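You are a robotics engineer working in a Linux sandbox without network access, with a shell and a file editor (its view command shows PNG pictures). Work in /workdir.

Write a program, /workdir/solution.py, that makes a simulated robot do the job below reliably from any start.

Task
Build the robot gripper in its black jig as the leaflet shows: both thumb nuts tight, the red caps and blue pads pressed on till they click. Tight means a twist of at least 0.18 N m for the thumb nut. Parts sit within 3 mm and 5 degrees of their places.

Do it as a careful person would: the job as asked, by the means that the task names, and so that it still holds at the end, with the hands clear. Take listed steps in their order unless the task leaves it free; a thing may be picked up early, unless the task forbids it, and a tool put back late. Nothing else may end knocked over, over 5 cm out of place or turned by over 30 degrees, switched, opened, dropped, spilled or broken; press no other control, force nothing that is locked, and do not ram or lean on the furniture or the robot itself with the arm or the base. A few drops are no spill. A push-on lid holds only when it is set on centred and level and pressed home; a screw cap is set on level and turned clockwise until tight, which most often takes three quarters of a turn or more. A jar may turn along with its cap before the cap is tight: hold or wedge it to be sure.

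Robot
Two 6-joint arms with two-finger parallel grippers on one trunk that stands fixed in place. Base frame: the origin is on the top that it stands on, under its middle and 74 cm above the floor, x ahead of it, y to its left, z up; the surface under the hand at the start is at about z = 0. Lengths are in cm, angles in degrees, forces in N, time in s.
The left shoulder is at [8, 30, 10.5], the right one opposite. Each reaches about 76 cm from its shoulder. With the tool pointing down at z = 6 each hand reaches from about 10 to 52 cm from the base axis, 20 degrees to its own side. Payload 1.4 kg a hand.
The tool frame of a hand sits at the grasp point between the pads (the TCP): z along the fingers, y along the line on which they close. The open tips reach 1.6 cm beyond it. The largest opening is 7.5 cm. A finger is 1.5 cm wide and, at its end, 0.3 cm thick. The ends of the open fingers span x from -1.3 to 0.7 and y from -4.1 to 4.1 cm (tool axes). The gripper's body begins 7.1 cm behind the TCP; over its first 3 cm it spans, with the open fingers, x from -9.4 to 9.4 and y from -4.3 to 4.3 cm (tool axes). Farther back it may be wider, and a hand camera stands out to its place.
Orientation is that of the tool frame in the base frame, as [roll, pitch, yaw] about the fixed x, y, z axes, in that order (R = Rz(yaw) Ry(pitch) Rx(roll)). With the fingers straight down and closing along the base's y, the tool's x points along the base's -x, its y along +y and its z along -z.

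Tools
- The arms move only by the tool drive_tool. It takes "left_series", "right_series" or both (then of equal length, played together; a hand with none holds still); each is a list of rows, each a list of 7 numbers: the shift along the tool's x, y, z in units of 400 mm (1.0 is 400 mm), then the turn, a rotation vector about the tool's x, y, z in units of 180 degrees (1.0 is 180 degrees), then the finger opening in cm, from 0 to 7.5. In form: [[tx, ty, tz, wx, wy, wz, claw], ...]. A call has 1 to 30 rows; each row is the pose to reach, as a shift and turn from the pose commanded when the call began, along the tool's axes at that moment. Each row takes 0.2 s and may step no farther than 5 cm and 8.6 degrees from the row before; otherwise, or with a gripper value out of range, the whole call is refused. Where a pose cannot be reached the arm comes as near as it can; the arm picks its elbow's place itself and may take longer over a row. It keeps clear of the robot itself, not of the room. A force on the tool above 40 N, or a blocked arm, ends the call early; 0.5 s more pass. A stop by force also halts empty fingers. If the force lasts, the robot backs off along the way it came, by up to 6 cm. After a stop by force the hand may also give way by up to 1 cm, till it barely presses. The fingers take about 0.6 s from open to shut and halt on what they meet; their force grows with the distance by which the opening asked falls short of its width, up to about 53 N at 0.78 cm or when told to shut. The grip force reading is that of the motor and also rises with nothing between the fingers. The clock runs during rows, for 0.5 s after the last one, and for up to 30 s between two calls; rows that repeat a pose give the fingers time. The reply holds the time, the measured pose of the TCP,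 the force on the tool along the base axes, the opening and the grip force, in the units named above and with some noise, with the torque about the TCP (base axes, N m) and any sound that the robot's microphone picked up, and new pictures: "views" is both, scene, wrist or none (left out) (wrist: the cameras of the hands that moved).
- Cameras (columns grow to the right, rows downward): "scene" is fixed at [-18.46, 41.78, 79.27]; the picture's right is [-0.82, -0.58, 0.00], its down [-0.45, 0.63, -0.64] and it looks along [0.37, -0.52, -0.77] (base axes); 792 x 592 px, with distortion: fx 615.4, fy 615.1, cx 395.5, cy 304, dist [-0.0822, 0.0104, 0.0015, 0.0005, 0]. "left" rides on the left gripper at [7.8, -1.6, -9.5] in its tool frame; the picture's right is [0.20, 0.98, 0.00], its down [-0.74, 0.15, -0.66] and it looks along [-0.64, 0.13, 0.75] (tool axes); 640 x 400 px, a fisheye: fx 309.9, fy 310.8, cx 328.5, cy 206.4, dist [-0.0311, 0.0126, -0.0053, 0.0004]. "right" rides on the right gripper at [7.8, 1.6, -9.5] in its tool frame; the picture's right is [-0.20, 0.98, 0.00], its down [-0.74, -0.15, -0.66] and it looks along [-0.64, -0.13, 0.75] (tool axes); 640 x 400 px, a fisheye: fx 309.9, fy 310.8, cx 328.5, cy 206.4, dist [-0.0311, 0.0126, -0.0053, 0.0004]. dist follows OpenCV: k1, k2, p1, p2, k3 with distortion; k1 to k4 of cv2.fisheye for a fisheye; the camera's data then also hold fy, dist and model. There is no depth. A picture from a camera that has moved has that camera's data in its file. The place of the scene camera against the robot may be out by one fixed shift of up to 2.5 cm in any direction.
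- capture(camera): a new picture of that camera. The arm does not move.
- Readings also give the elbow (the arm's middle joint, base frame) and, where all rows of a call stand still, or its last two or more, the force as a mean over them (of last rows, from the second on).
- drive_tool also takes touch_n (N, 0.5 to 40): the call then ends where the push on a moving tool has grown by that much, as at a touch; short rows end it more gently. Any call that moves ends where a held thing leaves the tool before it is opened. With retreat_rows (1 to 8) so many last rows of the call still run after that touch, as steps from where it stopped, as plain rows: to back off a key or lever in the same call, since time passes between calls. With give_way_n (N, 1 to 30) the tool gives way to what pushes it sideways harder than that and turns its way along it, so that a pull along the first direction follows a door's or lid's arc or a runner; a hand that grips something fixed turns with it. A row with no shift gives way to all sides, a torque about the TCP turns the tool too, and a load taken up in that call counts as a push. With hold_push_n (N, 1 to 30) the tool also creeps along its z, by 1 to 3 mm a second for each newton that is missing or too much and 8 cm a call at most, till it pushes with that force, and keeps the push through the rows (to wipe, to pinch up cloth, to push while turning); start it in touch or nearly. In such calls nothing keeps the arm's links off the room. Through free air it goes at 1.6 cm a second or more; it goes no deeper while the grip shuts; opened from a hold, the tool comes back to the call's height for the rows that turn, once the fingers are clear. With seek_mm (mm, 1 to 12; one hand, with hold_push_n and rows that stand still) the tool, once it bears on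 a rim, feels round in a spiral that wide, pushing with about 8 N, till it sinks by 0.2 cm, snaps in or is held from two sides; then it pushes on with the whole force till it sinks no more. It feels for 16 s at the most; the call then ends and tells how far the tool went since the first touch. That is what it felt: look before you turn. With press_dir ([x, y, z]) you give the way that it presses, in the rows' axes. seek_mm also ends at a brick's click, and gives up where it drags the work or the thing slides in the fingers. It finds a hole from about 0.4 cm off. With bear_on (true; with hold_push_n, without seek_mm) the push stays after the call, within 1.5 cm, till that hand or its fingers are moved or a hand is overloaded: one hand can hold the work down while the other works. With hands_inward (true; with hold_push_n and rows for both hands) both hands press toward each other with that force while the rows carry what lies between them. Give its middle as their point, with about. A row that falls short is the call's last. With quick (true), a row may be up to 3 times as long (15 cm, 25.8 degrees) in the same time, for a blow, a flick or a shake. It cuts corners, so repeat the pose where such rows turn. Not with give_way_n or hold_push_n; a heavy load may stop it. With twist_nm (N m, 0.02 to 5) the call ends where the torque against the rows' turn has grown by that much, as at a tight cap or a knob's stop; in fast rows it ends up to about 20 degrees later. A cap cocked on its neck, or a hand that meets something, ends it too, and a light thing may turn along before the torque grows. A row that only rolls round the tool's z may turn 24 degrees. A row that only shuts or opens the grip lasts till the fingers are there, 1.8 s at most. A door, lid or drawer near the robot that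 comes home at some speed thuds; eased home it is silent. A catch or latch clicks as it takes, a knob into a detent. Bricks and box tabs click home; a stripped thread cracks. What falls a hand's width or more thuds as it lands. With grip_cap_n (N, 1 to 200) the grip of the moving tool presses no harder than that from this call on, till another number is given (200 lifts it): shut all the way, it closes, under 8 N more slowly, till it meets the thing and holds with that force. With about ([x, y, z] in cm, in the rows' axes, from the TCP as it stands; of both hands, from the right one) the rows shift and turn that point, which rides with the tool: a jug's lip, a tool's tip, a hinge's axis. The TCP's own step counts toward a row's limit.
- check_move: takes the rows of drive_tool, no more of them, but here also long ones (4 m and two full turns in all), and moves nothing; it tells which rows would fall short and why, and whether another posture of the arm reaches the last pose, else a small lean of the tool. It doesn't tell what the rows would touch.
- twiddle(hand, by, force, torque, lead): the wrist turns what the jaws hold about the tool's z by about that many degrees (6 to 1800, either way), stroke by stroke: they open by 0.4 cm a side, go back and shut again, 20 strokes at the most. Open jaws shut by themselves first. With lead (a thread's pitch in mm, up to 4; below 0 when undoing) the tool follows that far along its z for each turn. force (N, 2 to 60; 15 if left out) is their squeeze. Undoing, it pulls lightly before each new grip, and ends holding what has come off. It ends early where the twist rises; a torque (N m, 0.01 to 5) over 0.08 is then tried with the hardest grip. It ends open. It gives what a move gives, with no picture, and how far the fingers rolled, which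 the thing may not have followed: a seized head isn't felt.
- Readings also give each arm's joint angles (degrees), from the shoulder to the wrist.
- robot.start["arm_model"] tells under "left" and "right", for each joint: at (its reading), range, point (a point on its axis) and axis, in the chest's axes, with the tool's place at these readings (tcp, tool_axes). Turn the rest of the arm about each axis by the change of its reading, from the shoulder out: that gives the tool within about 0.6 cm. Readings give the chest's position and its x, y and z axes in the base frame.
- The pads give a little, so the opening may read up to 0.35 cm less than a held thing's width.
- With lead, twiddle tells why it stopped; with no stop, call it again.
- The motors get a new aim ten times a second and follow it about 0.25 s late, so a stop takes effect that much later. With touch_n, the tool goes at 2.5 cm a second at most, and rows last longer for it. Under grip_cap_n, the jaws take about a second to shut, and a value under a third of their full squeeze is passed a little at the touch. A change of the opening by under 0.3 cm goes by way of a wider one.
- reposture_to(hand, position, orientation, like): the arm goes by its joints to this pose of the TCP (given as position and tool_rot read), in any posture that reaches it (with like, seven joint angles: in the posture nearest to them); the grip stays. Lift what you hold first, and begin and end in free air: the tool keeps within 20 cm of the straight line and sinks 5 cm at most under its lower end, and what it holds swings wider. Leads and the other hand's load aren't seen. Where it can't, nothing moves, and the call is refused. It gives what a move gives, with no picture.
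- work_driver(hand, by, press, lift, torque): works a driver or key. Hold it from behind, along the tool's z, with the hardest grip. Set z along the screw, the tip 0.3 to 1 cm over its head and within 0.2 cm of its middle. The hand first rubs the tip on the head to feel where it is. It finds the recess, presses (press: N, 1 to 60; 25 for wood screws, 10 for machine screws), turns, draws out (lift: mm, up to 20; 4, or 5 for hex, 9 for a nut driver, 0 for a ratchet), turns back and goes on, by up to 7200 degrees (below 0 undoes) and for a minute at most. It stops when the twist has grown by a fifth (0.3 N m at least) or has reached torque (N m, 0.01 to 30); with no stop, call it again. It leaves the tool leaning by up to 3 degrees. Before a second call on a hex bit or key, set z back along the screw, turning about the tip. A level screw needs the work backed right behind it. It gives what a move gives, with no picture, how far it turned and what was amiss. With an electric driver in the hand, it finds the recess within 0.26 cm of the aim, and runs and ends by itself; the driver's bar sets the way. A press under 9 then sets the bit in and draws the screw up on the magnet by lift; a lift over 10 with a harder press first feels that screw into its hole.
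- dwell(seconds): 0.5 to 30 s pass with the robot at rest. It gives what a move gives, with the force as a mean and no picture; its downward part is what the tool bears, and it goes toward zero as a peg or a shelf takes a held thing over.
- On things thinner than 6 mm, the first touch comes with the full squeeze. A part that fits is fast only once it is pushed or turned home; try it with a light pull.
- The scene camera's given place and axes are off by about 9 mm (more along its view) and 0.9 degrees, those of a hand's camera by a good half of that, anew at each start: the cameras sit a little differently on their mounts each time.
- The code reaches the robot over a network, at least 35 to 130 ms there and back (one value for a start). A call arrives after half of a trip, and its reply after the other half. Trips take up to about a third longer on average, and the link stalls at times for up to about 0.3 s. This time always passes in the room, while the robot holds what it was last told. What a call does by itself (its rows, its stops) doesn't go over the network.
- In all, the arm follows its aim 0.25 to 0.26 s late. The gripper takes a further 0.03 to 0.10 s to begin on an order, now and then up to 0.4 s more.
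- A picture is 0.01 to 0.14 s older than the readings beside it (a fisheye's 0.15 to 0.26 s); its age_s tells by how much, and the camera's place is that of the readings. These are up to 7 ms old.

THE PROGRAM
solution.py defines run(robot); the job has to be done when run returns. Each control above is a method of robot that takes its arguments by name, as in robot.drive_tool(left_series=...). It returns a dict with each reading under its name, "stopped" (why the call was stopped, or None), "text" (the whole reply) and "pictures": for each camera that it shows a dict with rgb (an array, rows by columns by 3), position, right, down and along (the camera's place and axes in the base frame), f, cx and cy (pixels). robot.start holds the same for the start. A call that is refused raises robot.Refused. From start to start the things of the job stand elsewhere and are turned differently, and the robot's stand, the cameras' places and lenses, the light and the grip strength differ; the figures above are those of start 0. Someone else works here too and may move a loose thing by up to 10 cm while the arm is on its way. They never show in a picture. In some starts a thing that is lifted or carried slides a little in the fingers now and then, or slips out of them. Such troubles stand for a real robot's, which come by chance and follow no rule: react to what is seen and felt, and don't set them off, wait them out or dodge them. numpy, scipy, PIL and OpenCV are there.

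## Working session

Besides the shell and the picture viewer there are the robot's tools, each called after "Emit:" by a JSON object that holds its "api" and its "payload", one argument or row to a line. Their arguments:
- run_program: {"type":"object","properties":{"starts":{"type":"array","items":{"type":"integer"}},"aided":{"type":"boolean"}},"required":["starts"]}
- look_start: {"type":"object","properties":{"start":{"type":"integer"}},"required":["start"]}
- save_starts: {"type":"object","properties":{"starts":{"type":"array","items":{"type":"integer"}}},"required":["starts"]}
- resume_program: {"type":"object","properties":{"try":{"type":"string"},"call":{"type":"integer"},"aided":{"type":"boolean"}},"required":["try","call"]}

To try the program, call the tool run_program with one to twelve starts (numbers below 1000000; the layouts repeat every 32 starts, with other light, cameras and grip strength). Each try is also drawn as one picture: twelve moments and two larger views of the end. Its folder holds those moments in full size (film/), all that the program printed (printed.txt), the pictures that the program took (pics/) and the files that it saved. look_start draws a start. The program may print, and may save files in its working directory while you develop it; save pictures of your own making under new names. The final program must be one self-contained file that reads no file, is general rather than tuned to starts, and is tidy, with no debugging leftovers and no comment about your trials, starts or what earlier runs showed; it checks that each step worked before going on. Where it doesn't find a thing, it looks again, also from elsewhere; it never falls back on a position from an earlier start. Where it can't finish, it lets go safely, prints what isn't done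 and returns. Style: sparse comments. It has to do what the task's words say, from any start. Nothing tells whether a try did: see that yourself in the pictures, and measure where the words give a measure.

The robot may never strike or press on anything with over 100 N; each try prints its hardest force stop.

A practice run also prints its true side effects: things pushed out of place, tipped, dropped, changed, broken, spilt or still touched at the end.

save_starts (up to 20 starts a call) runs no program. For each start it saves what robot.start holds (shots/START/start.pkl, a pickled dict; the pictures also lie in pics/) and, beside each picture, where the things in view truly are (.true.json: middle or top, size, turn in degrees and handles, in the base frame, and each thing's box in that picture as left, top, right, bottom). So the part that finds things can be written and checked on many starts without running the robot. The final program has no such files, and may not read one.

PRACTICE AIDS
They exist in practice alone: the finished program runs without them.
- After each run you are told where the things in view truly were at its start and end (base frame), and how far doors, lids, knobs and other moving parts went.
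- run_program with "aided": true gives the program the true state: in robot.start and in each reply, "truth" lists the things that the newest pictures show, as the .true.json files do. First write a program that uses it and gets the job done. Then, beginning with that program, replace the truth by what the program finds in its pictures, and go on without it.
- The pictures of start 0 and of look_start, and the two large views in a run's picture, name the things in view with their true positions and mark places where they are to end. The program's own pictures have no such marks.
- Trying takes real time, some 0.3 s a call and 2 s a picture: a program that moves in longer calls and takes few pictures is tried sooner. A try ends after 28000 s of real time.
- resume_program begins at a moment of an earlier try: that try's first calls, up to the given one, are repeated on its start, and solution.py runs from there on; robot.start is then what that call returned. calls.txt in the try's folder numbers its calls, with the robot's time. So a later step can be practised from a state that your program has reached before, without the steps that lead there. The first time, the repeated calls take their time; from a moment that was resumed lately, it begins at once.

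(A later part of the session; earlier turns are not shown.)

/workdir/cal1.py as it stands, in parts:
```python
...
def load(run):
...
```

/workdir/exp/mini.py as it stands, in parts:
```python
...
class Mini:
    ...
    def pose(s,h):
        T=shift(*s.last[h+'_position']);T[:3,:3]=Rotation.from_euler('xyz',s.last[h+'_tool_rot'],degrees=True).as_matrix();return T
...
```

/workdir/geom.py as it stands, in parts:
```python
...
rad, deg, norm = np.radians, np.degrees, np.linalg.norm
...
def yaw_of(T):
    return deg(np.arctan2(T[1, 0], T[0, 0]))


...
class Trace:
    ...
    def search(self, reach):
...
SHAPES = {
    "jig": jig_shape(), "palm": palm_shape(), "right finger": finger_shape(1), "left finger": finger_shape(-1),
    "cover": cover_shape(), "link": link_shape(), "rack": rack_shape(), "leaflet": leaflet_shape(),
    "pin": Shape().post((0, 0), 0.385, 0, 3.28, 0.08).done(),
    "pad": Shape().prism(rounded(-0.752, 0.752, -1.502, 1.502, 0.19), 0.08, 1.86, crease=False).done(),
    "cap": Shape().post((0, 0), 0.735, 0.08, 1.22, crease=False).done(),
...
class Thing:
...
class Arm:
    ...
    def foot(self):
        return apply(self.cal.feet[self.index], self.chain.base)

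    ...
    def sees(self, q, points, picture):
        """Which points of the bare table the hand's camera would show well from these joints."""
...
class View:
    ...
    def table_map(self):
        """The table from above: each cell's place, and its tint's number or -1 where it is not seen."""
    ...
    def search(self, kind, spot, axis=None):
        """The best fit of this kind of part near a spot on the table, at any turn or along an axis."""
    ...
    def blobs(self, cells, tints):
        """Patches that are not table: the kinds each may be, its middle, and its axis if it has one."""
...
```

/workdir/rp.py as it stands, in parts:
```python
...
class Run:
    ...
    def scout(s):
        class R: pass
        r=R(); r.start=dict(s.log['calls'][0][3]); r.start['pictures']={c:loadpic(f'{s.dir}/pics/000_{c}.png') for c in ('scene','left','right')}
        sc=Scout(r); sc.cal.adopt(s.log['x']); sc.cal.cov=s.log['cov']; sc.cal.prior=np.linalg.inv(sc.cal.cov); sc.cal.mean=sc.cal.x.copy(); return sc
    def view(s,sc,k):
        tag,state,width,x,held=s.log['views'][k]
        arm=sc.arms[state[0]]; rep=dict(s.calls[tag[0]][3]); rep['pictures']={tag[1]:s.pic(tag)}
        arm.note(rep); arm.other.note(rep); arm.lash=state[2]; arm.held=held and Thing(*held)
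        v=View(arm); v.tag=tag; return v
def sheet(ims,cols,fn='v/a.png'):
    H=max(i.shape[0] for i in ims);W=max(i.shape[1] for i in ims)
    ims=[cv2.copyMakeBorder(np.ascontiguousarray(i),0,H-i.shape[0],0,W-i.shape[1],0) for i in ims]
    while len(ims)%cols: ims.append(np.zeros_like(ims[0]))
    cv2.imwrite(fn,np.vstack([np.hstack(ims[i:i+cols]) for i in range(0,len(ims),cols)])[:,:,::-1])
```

Emit:
{"api": "run_program", "payload": {
  "starts": [0,2,5,7,10,11,15,19,20,24,30,31]
}}

```text
start 0: the program ran to its end; ended at 148 s after 35 calls; force stops 0; side effects: none; picture: runs/009_start0/film.png
truly, at the start (base frame, cm): gripper palm middle [9.4, 13.1, 2.1], turned 44.0 degrees; left gripper finger middle [26.4, 23.7, 1.7], turned 3.0 degrees; right gripper finger middle [39.2, 14.1, 1.7], turned 82.0 degrees; pivot pin middle [32.9, -21.0, 2.1], turned -89.0 degrees; finger link middle [41.7, -19.3, 0.5], turned -41.0 degrees; pivot pin middle [32.9, -24.6, 2.1], turned -89.0 degrees; finger link middle [48.0, -30.5, 0.5], turned 68.0 degrees; pivot pin middle [33.0, -28.2, 2.1], turned -89.0 degrees; finger link middle [12.6, -20.8, 0.5], turned -104.0 degrees; pivot pin middle [33.0, -31.8, 2.1], turned -89.0 degrees; finger link middle [20.8, -35.2, 0.5], turned -111.0 degrees; palm cover middle [26.6, 5.0, 0.4], turned 176.0 degrees; finger pad middle [24.0, -51.0, 1.0], turned -54.0 degrees; pin cap middle [25.7, -43.9, 0.7], turned -43.0 degrees; pin cap middle [29.8, -38.9, 0.7], turned 17.0 degrees; thumb nut middle [29.9, 14.8, 0.8], turned 170.0 degrees
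truly, at the end (base frame, cm): gripper palm middle [9.4, 13.1, 2.1], turned 44.0 degrees; left gripper finger middle [26.4, 23.7, 1.7], turned 3.0 degrees; right gripper finger middle [39.2, 14.1, 1.7], turned 82.0 degrees; finger link middle [41.7, -19.3, 0.5], turned -41.0 degrees; finger link middle [48.0, -30.5, 0.5], turned 68.0 degrees; finger link middle [12.6, -20.8, 0.5], turned -104.0 degrees; finger link middle [20.8, -35.2, 0.5], turned -111.0 degrees; palm cover middle [26.6, 5.0, 0.4], turned 176.0 degrees; thumb nut middle [14.0, 25.3, 0.8], turned 161.0 degrees; finger pad middle [24.0, -51.0, 1.0], turned -54.0 degrees; pin cap middle [25.7, -43.9, 0.7], turned -43.0 degrees; pin cap middle [29.8, -38.9, 0.7], turned 17.0 degrees; thumb nut middle [29.9, 14.8, 0.8], turned 170.0 degrees; pin cap middle [28.2, -24.5, 0.7], turned 66.0 degrees; black plug middle [28.9, 50.2, 0.7], turned 180.0 degrees; yellow plug middle [18.5, 48.8, 0.7], turned 180.0 degrees
missing ['rack'] extra 0
calls 35 cpu 23 real 141 sim 148.2

start 2: the program ran to its end; ended at 103 s after 27 calls; force stops 0; side effects: none; picture: runs/009_start2/film.png
truly, at the start (base frame, cm): gripper palm middle [24.2, -7.0, 2.1], turned -172.0 degrees; left gripper finger middle [52.0, 4.7, 1.7], turned 157.0 degrees; right gripper finger middle [25.7, 10.4, 1.7], turned 151.0 degrees; pivot pin middle [36.6, -36.1, 2.1], turned -93.0 degrees; finger link middle [39.4, -59.8, 0.5], turned -46.0 degrees; pivot pin middle [36.4, -39.7, 2.1], turned -93.0 degrees; finger link middle [20.6, -33.5, 0.5], turned -10.0 degrees; pivot pin middle [36.2, -43.2, 2.1], turned -93.0 degrees; finger link middle [9.6, -53.7, 0.5], turned 61.0 degrees; pivot pin middle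 [36.0, -46.8, 2.1], turned -93.0 degrees; finger link middle [23.7, -52.2, 0.5], turned 168.0 degrees; palm cover middle [38.9, 3.1, 0.4], turned 52.0 degrees; thumb nut middle [36.2, 15.3, 0.8], turned 38.0 degrees; finger pad middle [14.7, -40.2, 1.0], turned -165.0 degrees; pin cap middle [44.7, -47.1, 0.7], turned -145.0 degrees; pin cap middle [50.6, -57.1, 0.7], turned -44.0 degrees
truly, at the end (base frame, cm): gripper palm middle [24.2, -7.0, 2.1], turned -172.0 degrees; left gripper finger middle [52.0, 4.7, 1.7], turned 157.0 degrees; right gripper finger middle [25.7, 10.4, 1.7], turned 151.0 degrees; pivot pin middle [36.6, -36.1, 2.1], turned -93.0 degrees; finger link middle [39.4, -59.8, 0.5], turned -46.0 degrees; pivot pin middle [36.4, -39.7, 2.1], turned -93.0 degrees; finger link middle [20.6, -33.5, 0.5], turned -10.0 degrees; pivot pin middle [36.2, -43.2, 2.1], turned -93.0 degrees; finger link middle [9.6, -53.7, 0.5], turned 61.0 degrees; pivot pin middle [36.0, -46.8, 2.1], turned -93.0 degrees; finger link middle [23.7, -52.2, 0.5], turned 168.0 degrees; palm cover middle [38.9, 3.1, 0.4], turned 52.0 degrees; thumb nut middle [36.2, 15.3, 0.8], turned 38.0 degrees; finger pad middle [14.7, -40.2, 1.0], turned -165.0 degrees; pin cap middle [44.7, -47.1, 0.7], turned -145.0 degrees; pin cap middle [50.6, -57.1, 0.7], turned -44.0 degrees
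missing [] extra 0
calls 27 cpu 23 real 117 sim 103.4

start 5: the program ran to its end; ended at 111 s after 27 calls; force stops 0; side effects: none; picture: runs/009_start5/film.png
truly, at the start (base frame, cm): gripper palm middle [15.1, -8.2, 2.1], turned -157.0 degrees; left gripper finger middle [35.6, 11.1, 1.7], turned -50.0 degrees; right gripper finger middle [56.1, 9.5, 1.7], turned 136.0 degrees; pivot pin middle [37.2, -41.7, 2.1], turned -94.0 degrees; finger link middle [16.8, -23.3, 0.5], turned 158.0 degrees; pivot pin middle [37.0, -45.3, 2.1], turned -94.0 degrees; finger link middle [26.4, -36.5, 0.5], turned -48.0 degrees; pivot pin middle [36.8, -48.9, 2.1], turned -94.0 degrees; finger link middle [53.3, -58.9, 0.5], turned 85.0 degrees; pivot pin middle [36.5, -52.5, 2.1], turned -94.0 degrees; finger link middle [14.5, -54.9, 0.5], turned 58.0 degrees; palm cover middle [15.0, 12.0, 0.4], turned -68.0 degrees; thumb nut middle [48.1, -6.2, 0.8], turned 139.0 degrees; finger pad middle [17.0, -44.9, 1.0], turned -131.0 degrees; pin cap middle [37.8, -36.0, 0.7], turned 7.0 degrees; pin cap middle [48.6, -44.2, 0.7], turned -110.0 degrees
truly, at the end (base frame, cm): gripper palm middle [15.1, -8.2, 2.1], turned -157.0 degrees; left gripper finger middle [35.6, 11.1, 1.7], turned -50.0 degrees; right gripper finger middle [56.1, 9.5, 1.7], turned 136.0 degrees; pivot pin middle [37.2, -41.7, 2.1], turned -94.0 degrees; finger link middle [16.8, -23.3, 0.5], turned 158.0 degrees; pivot pin middle [37.0, -45.3, 2.1], turned -94.0 degrees; finger link middle [26.4, -36.5, 0.5], turned -48.0 degrees; pivot pin middle [36.8, -48.9, 2.1], turned -94.0 degrees; finger link middle [53.3, -58.9, 0.5], turned 85.0 degrees; pivot pin middle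 [36.5, -52.5, 2.1], turned -94.0 degrees; finger link middle [14.5, -54.9, 0.5], turned 58.0 degrees; palm cover middle [15.0, 12.0, 0.4], turned -68.0 degrees; thumb nut middle [48.1, -6.2, 0.8], turned 139.0 degrees; finger pad middle [17.0, -44.9, 1.0], turned -131.0 degrees; pin cap middle [37.8, -36.0, 0.7], turned 7.0 degrees; pin cap middle [48.6, -44.2, 0.7], turned -110.0 degrees
missing [] extra 0
calls 27 cpu 20 real 107 sim 110.9

start 7: the program ran to its end; ended at 118 s after 31 calls; force stops 0; side effects: none; picture: runs/009_start7/film.png
truly, at the start (base frame, cm): gripper palm middle [7.6, -12.8, 2.1], turned 79.0 degrees; left gripper finger middle [56.5, 4.3, 1.7], turned -101.0 degrees; right gripper finger middle [38.4, -18.4, 1.7], turned -45.0 degrees; pivot pin middle [37.2, -45.1, 2.1], turned -91.0 degrees; finger link middle [15.8, -68.7, 0.5], turned -70.0 degrees; pivot pin middle [37.2, -48.7, 2.1], turned -91.0 degrees; finger link middle [21.9, -49.0, 0.5], turned 91.0 degrees; pivot pin middle [37.2, -52.3, 2.1], turned -91.0 degrees; finger link middle [31.6, -68.7, 0.5], turned -27.0 degrees; pivot pin middle [37.1, -55.9, 2.1], turned -91.0 degrees; finger link middle [12.5, -36.6, 0.5], turned 83.0 degrees; palm cover middle [25.7, 6.9, 0.4], turned 22.0 degrees; thumb nut middle [41.6, -7.8, 0.8], turned 41.0 degrees; finger pad middle [60.2, -59.5, 1.0], turned 68.0 degrees; pin cap middle [48.4, -54.0, 0.7], turned 53.0 degrees; pin cap middle [47.6, -57.7, 0.7], turned 41.0 degrees
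truly, at the end (base frame, cm): gripper palm middle [7.6, -12.8, 2.1], turned 79.0 degrees; left gripper finger middle [56.5, 4.3, 1.7], turned -101.0 degrees; right gripper finger middle [38.4, -18.4, 1.7], turned -45.0 degrees; pivot pin middle [37.2, -45.1, 2.1], turned -91.0 degrees; finger link middle [15.8, -68.7, 0.5], turned -70.0 degrees; pivot pin middle [37.2, -48.7, 2.1], turned -91.0 degrees; finger link middle [21.9, -49.0, 0.5], turned 91.0 degrees; pivot pin middle [37.2, -52.3, 2.1], turned -91.0 degrees; finger link middle [31.6, -68.7, 0.5], turned -27.0 degrees; pivot pin middle [37.1, -55.9, 2.1], turned -91.0 degrees; finger link middle [12.5, -36.6, 0.5], turned 83.0 degrees; palm cover middle [25.7, 6.9, 0.4], turned 22.0 degrees; thumb nut middle [41.6, -7.8, 0.8], turned 41.0 degrees; finger pad middle [60.2, -59.5, 1.0], turned 68.0 degrees; pin cap middle [48.4, -54.0, 0.7], turned 53.0 degrees; pin cap middle [47.6, -57.7, 0.7], turned 41.0 degrees
missing [] extra 0
calls 31 cpu 20 real 117 sim 117.9

start 10: the program ran to its end; ended at 117 s after 32 calls; force stops 0; side effects: none; picture: runs/009_start10/film.png
truly, at the start (base frame, cm): gripper palm middle [23.6, 2.1, 2.1], turned -9.0 degrees; left gripper finger middle [8.7, 14.1, 1.7], turned -42.0 degrees; right gripper finger middle [-8.2, 20.6, 1.7], turned -121.0 degrees; pivot pin middle [32.6, 45.1, 2.1], turned 26.0 degrees; finger link middle [51.9, 30.8, 0.5], turned -25.0 degrees; pivot pin middle [35.8, 46.7, 2.1], turned 26.0 degrees; finger link middle [52.9, 57.4, 0.5], turned 129.0 degrees; pivot pin middle [39.1, 48.2, 2.1], turned 26.0 degrees; finger link middle [38.4, 71.5, 0.5], turned -92.0 degrees; pivot pin middle [42.3, 49.8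, 2.1], turned 26.0 degrees; finger link middle [39.9, 28.4, 0.5], turned -10.0 degrees; palm cover middle [-14.1, 3.8, 0.4], turned -12.0 degrees; thumb nut middle [3.5, 7.7, 0.8], turned 112.0 degrees; finger pad middle [46.7, 43.8, 1.0], turned 156.0 degrees; pin cap middle [16.6, 19.7, 0.7], turned -46.0 degrees; pin cap middle [32.3, 66.0, 0.7], turned 45.0 degrees
truly, at the end (base frame, cm): gripper palm middle [23.6, 2.1, 2.1], turned -9.0 degrees; left gripper finger middle [8.7, 14.1, 1.7], turned -42.0 degrees; right gripper finger middle [-8.2, 20.6, 1.7], turned -121.0 degrees; pivot pin middle [32.6, 45.1, 2.1], turned 26.0 degrees; finger link middle [51.9, 30.8, 0.5], turned -25.0 degrees; finger link middle [52.9, 57.4, 0.5], turned 129.0 degrees; pivot pin middle [39.1, 48.2, 2.1], turned 26.0 degrees; finger link middle [38.4, 71.5, 0.5], turned -92.0 degrees; pivot pin middle [42.3, 49.8, 2.1], turned 26.0 degrees; finger link middle [39.9, 28.4, 0.5], turned -10.0 degrees; palm cover middle [-14.1, 3.8, 0.4], turned -12.0 degrees; thumb nut middle [3.5, 7.7, 0.8], turned 112.0 degrees; finger pad middle [46.7, 43.8, 1.0], turned 156.0 degrees; pin cap middle [16.6, 19.7, 0.7], turned -46.0 degrees; pin cap middle [32.3, 66.0, 0.7], turned 45.0 degrees; thumb nut middle [36.8, 19.9, 0.8], turned 20.0 degrees
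missing [] extra 0
calls 32 cpu 20 real 120 sim 117.2

start 11: the program ran to its end; ended at 126 s after 30 calls; force stops 0; side effects: none; picture: runs/009_start11/film.png
truly, at the start (base frame, cm): gripper palm middle [29.4, 5.1, 2.1], turned 16.0 degrees; left gripper finger middle [44.6, 34.3, 1.7], turned 119.0 degrees; right gripper finger middle [42.3, 7.0, 1.7], turned -169.0 degrees; pivot pin middle [34.1, -20.9, 2.1], turned -122.0 degrees; finger link middle [43.9, -27.2, 0.5], turned -92.0 degrees; pivot pin middle [32.2, -24.0, 2.1], turned -122.0 degrees; finger link middle [46.4, -15.9, 0.5], turned -15.0 degrees; pivot pin middle [30.3, -27.0, 2.1], turned -122.0 degrees; finger link middle [22.1, -47.9, 0.5], turned -157.0 degrees; pivot pin middle [28.4, -30.1, 2.1], turned -122.0 degrees; finger link middle [6.3, -11.8, 0.5], turned 48.0 degrees; palm cover middle [5.6, 14.9, 0.4], turned -72.0 degrees; thumb nut middle [41.9, 18.8, 0.8], turned 156.0 degrees; finger pad middle [24.2, -35.6, 1.0], turned -18.0 degrees; pin cap middle [15.0, -39.3, 0.7], turned 16.0 degrees; pin cap middle [40.4, -47.1, 0.7], turned 154.0 degrees
truly, at the end (base frame, cm): gripper palm middle [29.4, 5.1, 2.1], turned 16.0 degrees; left gripper finger middle [44.6, 34.3, 1.7], turned 119.0 degrees; right gripper finger middle [42.3, 7.0, 1.7], turned -169.0 degrees; pivot pin middle [34.1, -20.9, 2.1], turned -122.0 degrees; finger link middle [43.9, -27.2, 0.5], turned -92.0 degrees; pivot pin middle [32.2, -24.0, 2.1], turned -122.0 degrees; finger link middle [46.4, -15.9, 0.5], turned -15.0 degrees; pivot pin middle [30.3, -27.0, 2.1], turned -122.0 degrees; finger link middle [22.1, -47.9, 0.5], turned -157.0 degrees; pivot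 pin middle [28.4, -30.1, 2.1], turned -122.0 degrees; finger link middle [6.3, -11.8, 0.5], turned 48.0 degrees; palm cover middle [5.6, 14.9, 0.4], turned -72.0 degrees; thumb nut middle [41.9, 18.8, 0.8], turned 156.0 degrees; finger pad middle [24.2, -35.6, 1.0], turned -18.0 degrees; pin cap middle [15.0, -39.3, 0.7], turned 16.0 degrees; pin cap middle [40.4, -47.1, 0.7], turned 154.0 degrees
missing [] extra 1
calls 30 cpu 25 real 129 sim 126.0

start 15: the program ran to its end; ended at 118 s after 30 calls; force stops 0; side effects: none; picture: runs/009_start15/film.png
truly, at the start (base frame, cm): gripper palm middle [38.8, 33.4, 2.1], turned -104.0 degrees; left gripper finger middle [56.7, 37.1, 1.7], turned -174.0 degrees; right gripper finger middle [16.7, 0.4, 1.7], turned -87.0 degrees; pivot pin middle [40.7, -9.9, 2.1], turned -121.0 degrees; finger link middle [22.9, -8.7, 0.5], turned 106.0 degrees; pivot pin middle [38.8, -12.9, 2.1], turned -121.0 degrees; finger link middle [34.5, -36.3, 0.5], turned -65.0 degrees; pivot pin middle [37.0, -16.0, 2.1], turned -121.0 degrees; finger link middle [17.2, -21.5, 0.5], turned 138.0 degrees; pivot pin middle [35.1, -19.1, 2.1], turned -121.0 degrees; finger link middle [27.2, -20.6, 0.5], turned -89.0 degrees; palm cover middle [22.8, 25.9, 0.4], turned 92.0 degrees; thumb nut middle [19.0, 43.0, 0.8], turned 149.0 degrees; finger pad middle [28.1, -29.2, 1.0], turned -94.0 degrees; pin cap middle [51.7, -25.4, 0.7], turned 117.0 degrees; pin cap middle [24.6, -15.1, 0.7], turned -89.0 degrees
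truly, at the end (base frame, cm): gripper palm middle [38.8, 33.4, 2.1], turned -104.0 degrees; left gripper finger middle [56.7, 37.1, 1.7], turned -174.0 degrees; right gripper finger middle [16.7, 0.4, 1.7], turned -87.0 degrees; pivot pin middle [40.7, -9.9, 2.1], turned -121.0 degrees; finger link middle [22.9, -8.7, 0.5], turned 106.0 degrees; pivot pin middle [38.8, -12.9, 2.1], turned -121.0 degrees; finger link middle [34.5, -36.3, 0.5], turned -65.0 degrees; pivot pin middle [37.0, -16.0, 2.1], turned -121.0 degrees; finger link middle [17.2, -21.5, 0.5], turned 138.0 degrees; pivot pin middle [35.1, -19.1, 2.1], turned -121.0 degrees; finger link middle [27.2, -20.6, 0.5], turned -89.0 degrees; palm cover middle [22.8, 25.9, 0.4], turned 92.0 degrees; thumb nut middle [19.0, 43.0, 0.8], turned 149.0 degrees; finger pad middle [28.1, -29.2, 1.0], turned -94.0 degrees; pin cap middle [51.7, -25.4, 0.7], turned 117.0 degrees; pin cap middle [24.6, -15.1, 0.7], turned -89.0 degrees
missing [] extra 1
calls 30 cpu 22 real 127 sim 118.4

start 19: the program ran to its end; ended at 114 s after 29 calls; force stops 0; side effects: none; picture: runs/009_start19/film.png
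truly, at the start (base frame, cm): gripper palm middle [13.2, -12.5, 2.1], turned 170.0 degrees; left gripper finger middle [45.5, -5.2, 1.7], turned 142.0 degrees; right gripper finger middle [44.5, -18.6, 1.7], turned 72.0 degrees; pivot pin middle [38.2, -49.7, 2.1], turned -92.0 degrees; finger link middle [14.6, -46.5, 0.5], turned -26.0 degrees; pivot pin middle [38.1, -53.3, 2.1], turned -92.0 degrees; finger link middle [21.9, -63.4, 0.5], turned 84.0 degrees; pivot pin middle [37.9, -56.9, 2.1], turned -92.0 degrees; finger link middle [21.4, -53.0, 0.5], turned 170.0 degrees; pivot pin middle [37.8, -60.5, 2.1], turned -92.0 degrees; finger link middle [32.2, -76.5, 0.5], turned 65.0 degrees; palm cover middle [25.7, 1.8, 0.4], turned 159.0 degrees; thumb nut middle [14.2, -20.5, 0.8], turned 36.0 degrees; finger pad middle [48.9, -48.8, 1.0], turned 64.0 degrees; pin cap middle [11.9, -36.2, 0.7], turned 153.0 degrees; pin cap middle [20.9, -72.6, 0.7], turned 37.0 degrees
truly, at the end (base frame, cm): gripper palm middle [13.2, -12.5, 2.1], turned 170.0 degrees; left gripper finger middle [45.5, -5.2, 1.7], turned 142.0 degrees; right gripper finger middle [44.5, -18.6, 1.7], turned 72.0 degrees; pivot pin middle [38.2, -49.7, 2.1], turned -92.0 degrees; finger link middle [14.6, -46.5, 0.5], turned -26.0 degrees; pivot pin middle [38.1, -53.3, 2.1], turned -92.0 degrees; finger link middle [21.9, -63.4, 0.5], turned 84.0 degrees; pivot pin middle [37.9, -56.9, 2.1], turned -92.0 degrees; finger link middle [21.4, -53.0, 0.5], turned 170.0 degrees; pivot pin middle [37.8, -60.5, 2.1], turned -92.0 degrees; finger link middle [32.2, -76.5, 0.5], turned 65.0 degrees; palm cover middle [25.7, 1.8, 0.4], turned 159.0 degrees; thumb nut middle [14.2, -20.5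, 0.8], turned 36.0 degrees; finger pad middle [48.9, -48.8, 1.0], turned 64.0 degrees; pin cap middle [11.9, -36.2, 0.7], turned 153.0 degrees; pin cap middle [20.9, -72.6, 0.7], turned 37.0 degrees
missing [] extra 1
calls 29 cpu 23 real 130 sim 113.9

start 20: the program ran to its end; ended at 119 s after 29 calls; force stops 0; side effects: none; picture: runs/009_start20/film.png
truly, at the start (base frame, cm): gripper palm middle [14.3, 1.5, 2.1], turned 93.0 degrees; left gripper finger middle [34.9, 5.2, 1.7], turned -5.0 degrees; right gripper finger middle [47.1, -14.8, 1.7], turned -10.0 degrees; pivot pin middle [38.5, -31.9, 2.1], turned -78.0 degrees; finger link middle [18.1, -43.0, 0.5], turned 171.0 degrees; pivot pin middle [39.2, -35.5, 2.1], turned -78.0 degrees; finger link middle [46.4, -34.4, 0.5], turned 161.0 degrees; pivot pin middle [39.9, -39.0, 2.1], turned -78.0 degrees; finger link middle [14.0, -16.7, 0.5], turned 131.0 degrees; pivot pin middle [40.6, -42.5, 2.1], turned -78.0 degrees; finger link middle [21.0, -26.0, 0.5], turned 21.0 degrees; palm cover middle [26.7, 19.3, 0.4], turned 155.0 degrees; thumb nut middle [47.5, 1.6, 0.8], turned -42.0 degrees; finger pad middle [12.8, -34.3, 1.0], turned -76.0 degrees; pin cap middle [22.9, -43.6, 0.7], turned -47.0 degrees; pin cap middle [27.2, -29.1, 0.7], turned -1.0 degrees
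truly, at the end (base frame, cm): gripper palm middle [14.3, 1.5, 2.1], turned 93.0 degrees; left gripper finger middle [34.9, 5.2, 1.7], turned -5.0 degrees; right gripper finger middle [47.1, -14.8, 1.7], turned -10.0 degrees; pivot pin middle [38.5, -31.9, 2.1], turned -78.0 degrees; finger link middle [18.1, -43.0, 0.5], turned 171.0 degrees; pivot pin middle [39.2, -35.5, 2.1], turned -78.0 degrees; finger link middle [46.4, -34.4, 0.5], turned 161.0 degrees; pivot pin middle [39.9, -39.0, 2.1], turned -78.0 degrees; finger link middle [14.0, -16.7, 0.5], turned 131.0 degrees; pivot pin middle [40.6, -42.5, 2.1], turned -78.0 degrees; finger link middle [21.0, -26.0, 0.5], turned 21.0 degrees; palm cover middle [26.7, 19.3, 0.4], turned 155.0 degrees; thumb nut middle [47.5, 1.6, 0.8], turned -42.0 degrees; finger pad middle [12.8, -34.3, 1.0], turned -76.0 degrees; pin cap middle [22.9, -43.6, 0.7], turned -47.0 degrees; pin cap middle [27.2, -29.1, 0.7], turned -1.0 degrees
missing [] extra 1
calls 29 cpu 22 real 117 sim 118.5

start 24: the program ran to its end; ended at 141 s after 35 calls; force stops 0; side effects: none; picture: runs/009_start24/film.png
truly, at the start (base frame, cm): gripper palm middle [20.1, 37.6, 2.1], turned -151.0 degrees; left gripper finger middle [38.4, 20.9, 1.7], turned -180.0 degrees; right gripper finger middle [51.0, 39.8, 1.7], turned 58.0 degrees; pivot pin middle [30.6, -5.3, 2.1], turned -95.0 degrees; finger link middle [19.3, -6.0, 0.5], turned -115.0 degrees; pivot pin middle [30.3, -8.8, 2.1], turned -95.0 degrees; finger link middle [16.9, -28.6, 0.5], turned 79.0 degrees; pivot pin middle [29.9, -12.4, 2.1], turned -95.0 degrees; finger link middle [59.3, -26.4, 0.5], turned -171.0 degrees; pivot pin middle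 [29.6, -16.0, 2.1], turned -95.0 degrees; finger link middle [41.4, -11.2, 0.5], turned 142.0 degrees; palm cover middle [11.3, 9.2, 0.4], turned 104.0 degrees; thumb nut middle [35.5, 34.9, 0.8], turned -28.0 degrees; finger pad middle [43.9, -24.8, 1.0], turned 8.0 degrees; pin cap middle [47.8, -1.1, 0.7], turned 60.0 degrees; pin cap middle [35.4, -23.1, 0.7], turned -154.0 degrees
truly, at the end (base frame, cm): gripper palm middle [20.1, 37.6, 2.1], turned -151.0 degrees; left gripper finger middle [38.4, 20.9, 1.7], turned -180.0 degrees; right gripper finger middle [51.0, 39.8, 1.7], turned 58.0 degrees; pivot pin middle [30.6, -5.3, 2.1], turned -95.0 degrees; finger link middle [19.3, -6.0, 0.5], turned -115.0 degrees; pivot pin middle [30.3, -8.8, 2.1], turned -95.0 degrees; finger link middle [16.9, -28.6, 0.5], turned 79.0 degrees; pivot pin middle [29.9, -12.4, 2.1], turned -95.0 degrees; finger link middle [59.3, -26.4, 0.5], turned -171.0 degrees; pivot pin middle [29.6, -16.0, 2.1], turned -95.0 degrees; finger link middle [41.4, -11.2, 0.5], turned 142.0 degrees; palm cover middle [11.3, 9.2, 0.4], turned 104.0 degrees; thumb nut middle [35.5, 34.9, 0.8], turned -28.0 degrees; finger pad middle [43.9, -24.8, 1.0], turned 8.0 degrees; pin cap middle [47.8, -1.1, 0.7], turned 60.0 degrees; pin cap middle [35.4, -23.1, 0.7], turned -154.0 degrees
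missing ['right finger'] extra 1
calls 35 cpu 27 real 141 sim 141.0

start 30: the program ran to its end; ended at 139 s after 34 calls; force stops 0; side effects: none; picture: runs/009_start30/film.png
truly, at the start (base frame, cm): gripper palm middle [13.5, -1.2, 2.1], turned -106.0 degrees; left gripper finger middle [24.8, 8.3, 1.7], turned 174.0 degrees; right gripper finger middle [57.1, 14.9, 1.7], turned 167.0 degrees; pivot pin middle [41.0, -26.7, 2.1], turned -106.0 degrees; finger link middle [18.2, -18.0, 0.5], turned -76.0 degrees; pivot pin middle [40.0, -30.2, 2.1], turned -106.0 degrees; finger link middle [15.9, -30.7, 0.5], turned -140.0 degrees; pivot pin middle [39.0, -33.6, 2.1], turned -106.0 degrees; finger link middle [42.9, -47.5, 0.5], turned 43.0 degrees; pivot pin middle [38.0, -37.1, 2.1], turned -106.0 degrees; finger link middle [26.5, -36.6, 0.5], turned 32.0 degrees; palm cover middle [17.0, 19.9, 0.4], turned -159.0 degrees; thumb nut middle [38.9, 13.2, 0.8], turned -78.0 degrees; finger pad middle [51.6, -49.0, 1.0], turned -5.0 degrees; pin cap middle [28.2, -49.0, 0.7], turned 142.0 degrees; pin cap middle [26.1, 0.6, 0.7], turned 135.0 degrees
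truly, at the end (base frame, cm): gripper palm middle [13.5, -1.2, 2.1], turned -106.0 degrees; left gripper finger middle [24.8, 8.3, 1.7], turned 174.0 degrees; right gripper finger middle [57.1, 14.9, 1.7], turned 167.0 degrees; pivot pin middle [41.0, -26.7, 2.1], turned -106.0 degrees; finger link middle [18.2, -18.0, 0.5], turned -76.0 degrees; pivot pin middle [40.0, -30.2, 2.1], turned -106.0 degrees; finger link middle [15.9, -30.7, 0.5], turned -140.0 degrees; pivot pin middle [39.0, -33.6, 2.1], turned -106.0 degrees; finger link middle [42.9, -47.5, 0.5], turned 43.0 degrees; pivot pin middle [38.0, -37.1, 2.1], turned -106.0 degrees; finger link middle [26.5, -36.6, 0.5], turned 32.0 degrees; palm cover middle [17.0, 19.9, 0.4], turned -159.0 degrees; thumb nut middle [38.9, 13.2, 0.8], turned -78.0 degrees; finger pad middle [51.6, -49.0, 1.0], turned -5.0 degrees; pin cap middle [28.2, -49.0, 0.7], turned 142.0 degrees; pin cap middle [26.1, 0.6, 0.7], turned 135.0 degrees
missing ['right finger'] extra 1
calls 34 cpu 21 real 133 sim 139.1

start 31: the program ran to its end; ended at 139 s after 32 calls; force stops 0; side effects: none; picture: runs/009_start31/film.png
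truly, at the start (base frame, cm): gripper palm middle [21.5, 23.3, 2.1], turned -172.0 degrees; left gripper finger middle [39.9, 22.3, 1.7], turned -167.0 degrees; right gripper finger middle [44.3, 45.9, 1.7], turned -157.0 degrees; pivot pin middle [40.9, -9.2, 2.1], turned -107.0 degrees; finger link middle [30.0, -9.6, 0.5], turned -60.0 degrees; pivot pin middle [39.8, -12.6, 2.1], turned -107.0 degrees; finger link middle [41.3, -36.9, 0.5], turned 114.0 degrees; pivot pin middle [38.7, -16.1, 2.1], turned -107.0 degrees; finger link middle [19.6, -14.1, 0.5], turned -158.0 degrees; pivot pin middle [37.7, -19.5, 2.1], turned -107.0 degrees; finger link middle [55.0, -24.1, 0.5], turned -45.0 degrees; palm cover middle [17.5, 39.6, 0.4], turned -93.0 degrees; thumb nut middle [34.6, 48.2, 0.8], turned 166.0 degrees; finger pad middle [55.1, -11.9, 1.0], turned -81.0 degrees; pin cap middle [46.4, 4.7, 0.7], turned -81.0 degrees; pin cap middle [31.3, -29.9, 0.7], turned 42.0 degrees
truly, at the end (base frame, cm): gripper palm middle [21.5, 23.3, 2.1], turned -172.0 degrees; left gripper finger middle [39.9, 22.3, 1.7], turned -167.0 degrees; right gripper finger middle [44.3, 45.9, 1.7], turned -157.0 degrees; pivot pin middle [40.9, -9.2, 2.1], turned -107.0 degrees; finger link middle [30.0, -9.6, 0.5], turned -60.0 degrees; pivot pin middle [39.8, -12.6, 2.1], turned -107.0 degrees; finger link middle [41.3, -36.9, 0.5], turned 114.0 degrees; pivot pin middle [38.7, -16.1, 2.1], turned -107.0 degrees; finger link middle [19.6, -14.1, 0.5], turned -158.0 degrees; pivot pin middle [37.7, -19.5, 2.1], turned -107.0 degrees; finger link middle [55.0, -24.1, 0.5], turned -45.0 degrees; palm cover middle [17.5, 39.6, 0.4], turned -93.0 degrees; thumb nut middle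 [34.6, 48.2, 0.8], turned 166.0 degrees; finger pad middle [55.1, -11.9, 1.0], turned -81.0 degrees; pin cap middle [46.4, 4.7, 0.7], turned -81.0 degrees; pin cap middle [31.3, -29.9, 0.7], turned 42.0 degrees
missing [] extra 0
calls 32 cpu 18 real 120 sim 139.4
```

```bash
cd /workdir; cat >> rp.py <<'E'
import geom
Thing.__setstate__=lambda t,d:(t.__dict__.update(d),setattr(t,'shape',SHAPES[t.kind])) and None
class _U(pickle.Unpickler):
    def persistent_load(s,n): return getattr(geom,n,None) or geom.Scout
def cks(name):
    d=sorted(glob.glob(f'/workdir/runs/{name}'))[-1]
    return sorted(glob.glob(d+'/ck_*.pkl'),key=lambda f:int(f.split('_')[-1][:-4]))
def ck(name,k=0): return _U(open(cks(name)[k],'rb')).load()
WANTED=["palm","left finger","right finger","rack","cover"]+["link"]*4+["nut","pad"]*2+["cap"]*4
E
python - <<'E'
from rp import *
for n in (0, 2, 5, 7, 10, 11, 15, 19, 20, 24, 30, 31):
    s=ck(f'009_start{n}')
    bad={t.kind for t in s.bench.loose if t.quality<.5}|{k for k in WANTED if WANTED.count(k)!=sum(t.kind==k for t in s.bench.loose)}
    print(n,'; '.join('%s %.1f %.1f %.0f q%.2f'%(t.kind,*t.pose[:2,3],yaw_of(t.pose),t.quality) for t in sorted(s.bench.loose,key=lambda t:t.kind) if t.kind in bad),'| feet',[a.foot[:2].round() for a in s.arms])
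E
```

```text
0 rack 17.3 4.7 -179 q0.36 | feet [array([-39., -22.]), array([ 21., -22.])]
2  | feet [array([-54., -27.]), array([  6., -27.])]
5  | feet [array([-54., -27.]), array([  6., -27.])]
7  | feet [array([-64., -26.]), array([ -4., -29.])]
10  | feet [array([-14.,   9.]), array([-56., -34.])]
11 right finger -10.5 26.1 -55 q0.35; right finger -19.0 10.0 -79 q0.62 | feet [array([-39., -27.]), array([ 21., -25.])]
15 left finger 20.8 21.5 -15 q0.33; left finger -33.6 21.6 -83 q0.55 | feet [array([-24., -27.]), array([ 36., -27.])]
19 right finger -13.2 13.4 162 q0.59; right finger -4.5 29.0 -19 q0.35 | feet [array([-64., -28.]), array([ -4., -29.])]
20 right finger 3.2 11.9 80 q0.62; right finger 3.3 11.9 80 q0.48 | feet [array([-44., -28.]), array([ 16., -28.])]
24 rack 8.2 18.3 -176 q0.38; rack -1.2 18.2 179 q0.38; rack 16.6 -3.2 175 q0.61 | feet [array([-24., -29.]), array([ 36., -26.])]
30 left finger -25.2 -9.7 -96 q0.59; left finger -31.2 26.2 -103 q0.47; rack -13.3 18.3 -180 q0.40; rack 17.9 6.2 164 q0.61 | feet [array([-44., -28.]), array([ 16., -27.])]
31  | feet [array([-24., -27.]), array([ 36., -28.])]
```

```bash
cd /workdir; python - <<'E'
from rp import *
COL=np.array([(110,110,110),(255,255,255),(255,0,0),(255,128,0),(200,200,0),(0,255,255),(0,0,255),(0,0,0)],np.uint8)
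ims=[]
for name,p in (('009_start0',(17.3,4.7,.7)),('009_start24',(-42,23,.7))):
    R=Run(name); sc=R.scout(); sc.bench.leaflet=ck(name).bench.leaflet;c=0
    for k in range(len(R.log['views'])):
        v=R.view(sc,k)
        if not v.arm.sees(v.state[1],np.array([p]),v.picture)[0]: continue
        cells,t=v.table_map(); c+=1
        if c>6: break
        ims+=[cv2.resize(v.picture.rgb,(400,250)),COL[t][::-1]]
        print(name,k,[(ks,s[:2].round(),a and round(a)) for ks,s,a in v.blobs(cells,t) if norm(s-p)<6],[ (lambda t:t and round(t.quality,2))(v.search('rack' if p[0]>0 else 'right finger',np.array(p)))])
sheet(ims,4)
E
```

```text
009_start0 1 [(['palm', 'rack'], array([18.,  5.]), -178), (['cap'], array([16., -0.]), None)] [np.float64(0.59)]
009_start0 5 [(['palm', 'left finger', 'right finger', 'rack'], array([18.,  4.]), 178), (['cap'], array([16., -0.]), 175)] [np.float64(0.44)]
009_start0 6 [(['palm', 'rack'], array([18.,  5.]), -179), (['cap'], array([16., -0.]), None)] [np.float64(0.61)]
009_start0 8 [(['palm', 'left finger', 'right finger', 'rack'], array([15.,  5.]), None)] [np.float64(0.38)]
009_start0 15 [(['palm', 'rack'], array([17.,  5.]), 178), (['cap'], array([16.,  0.]), 54)] [np.float64(0.53)]
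009_start0 17 [(['palm', 'rack'], array([18.,  5.]), -179), (['cap'], array([16., -0.]), None)] [np.float64(0.6)]
009_start24 24 [] [None]
009_start24 25 [] [None]
009_start24 26 [] [None]
```

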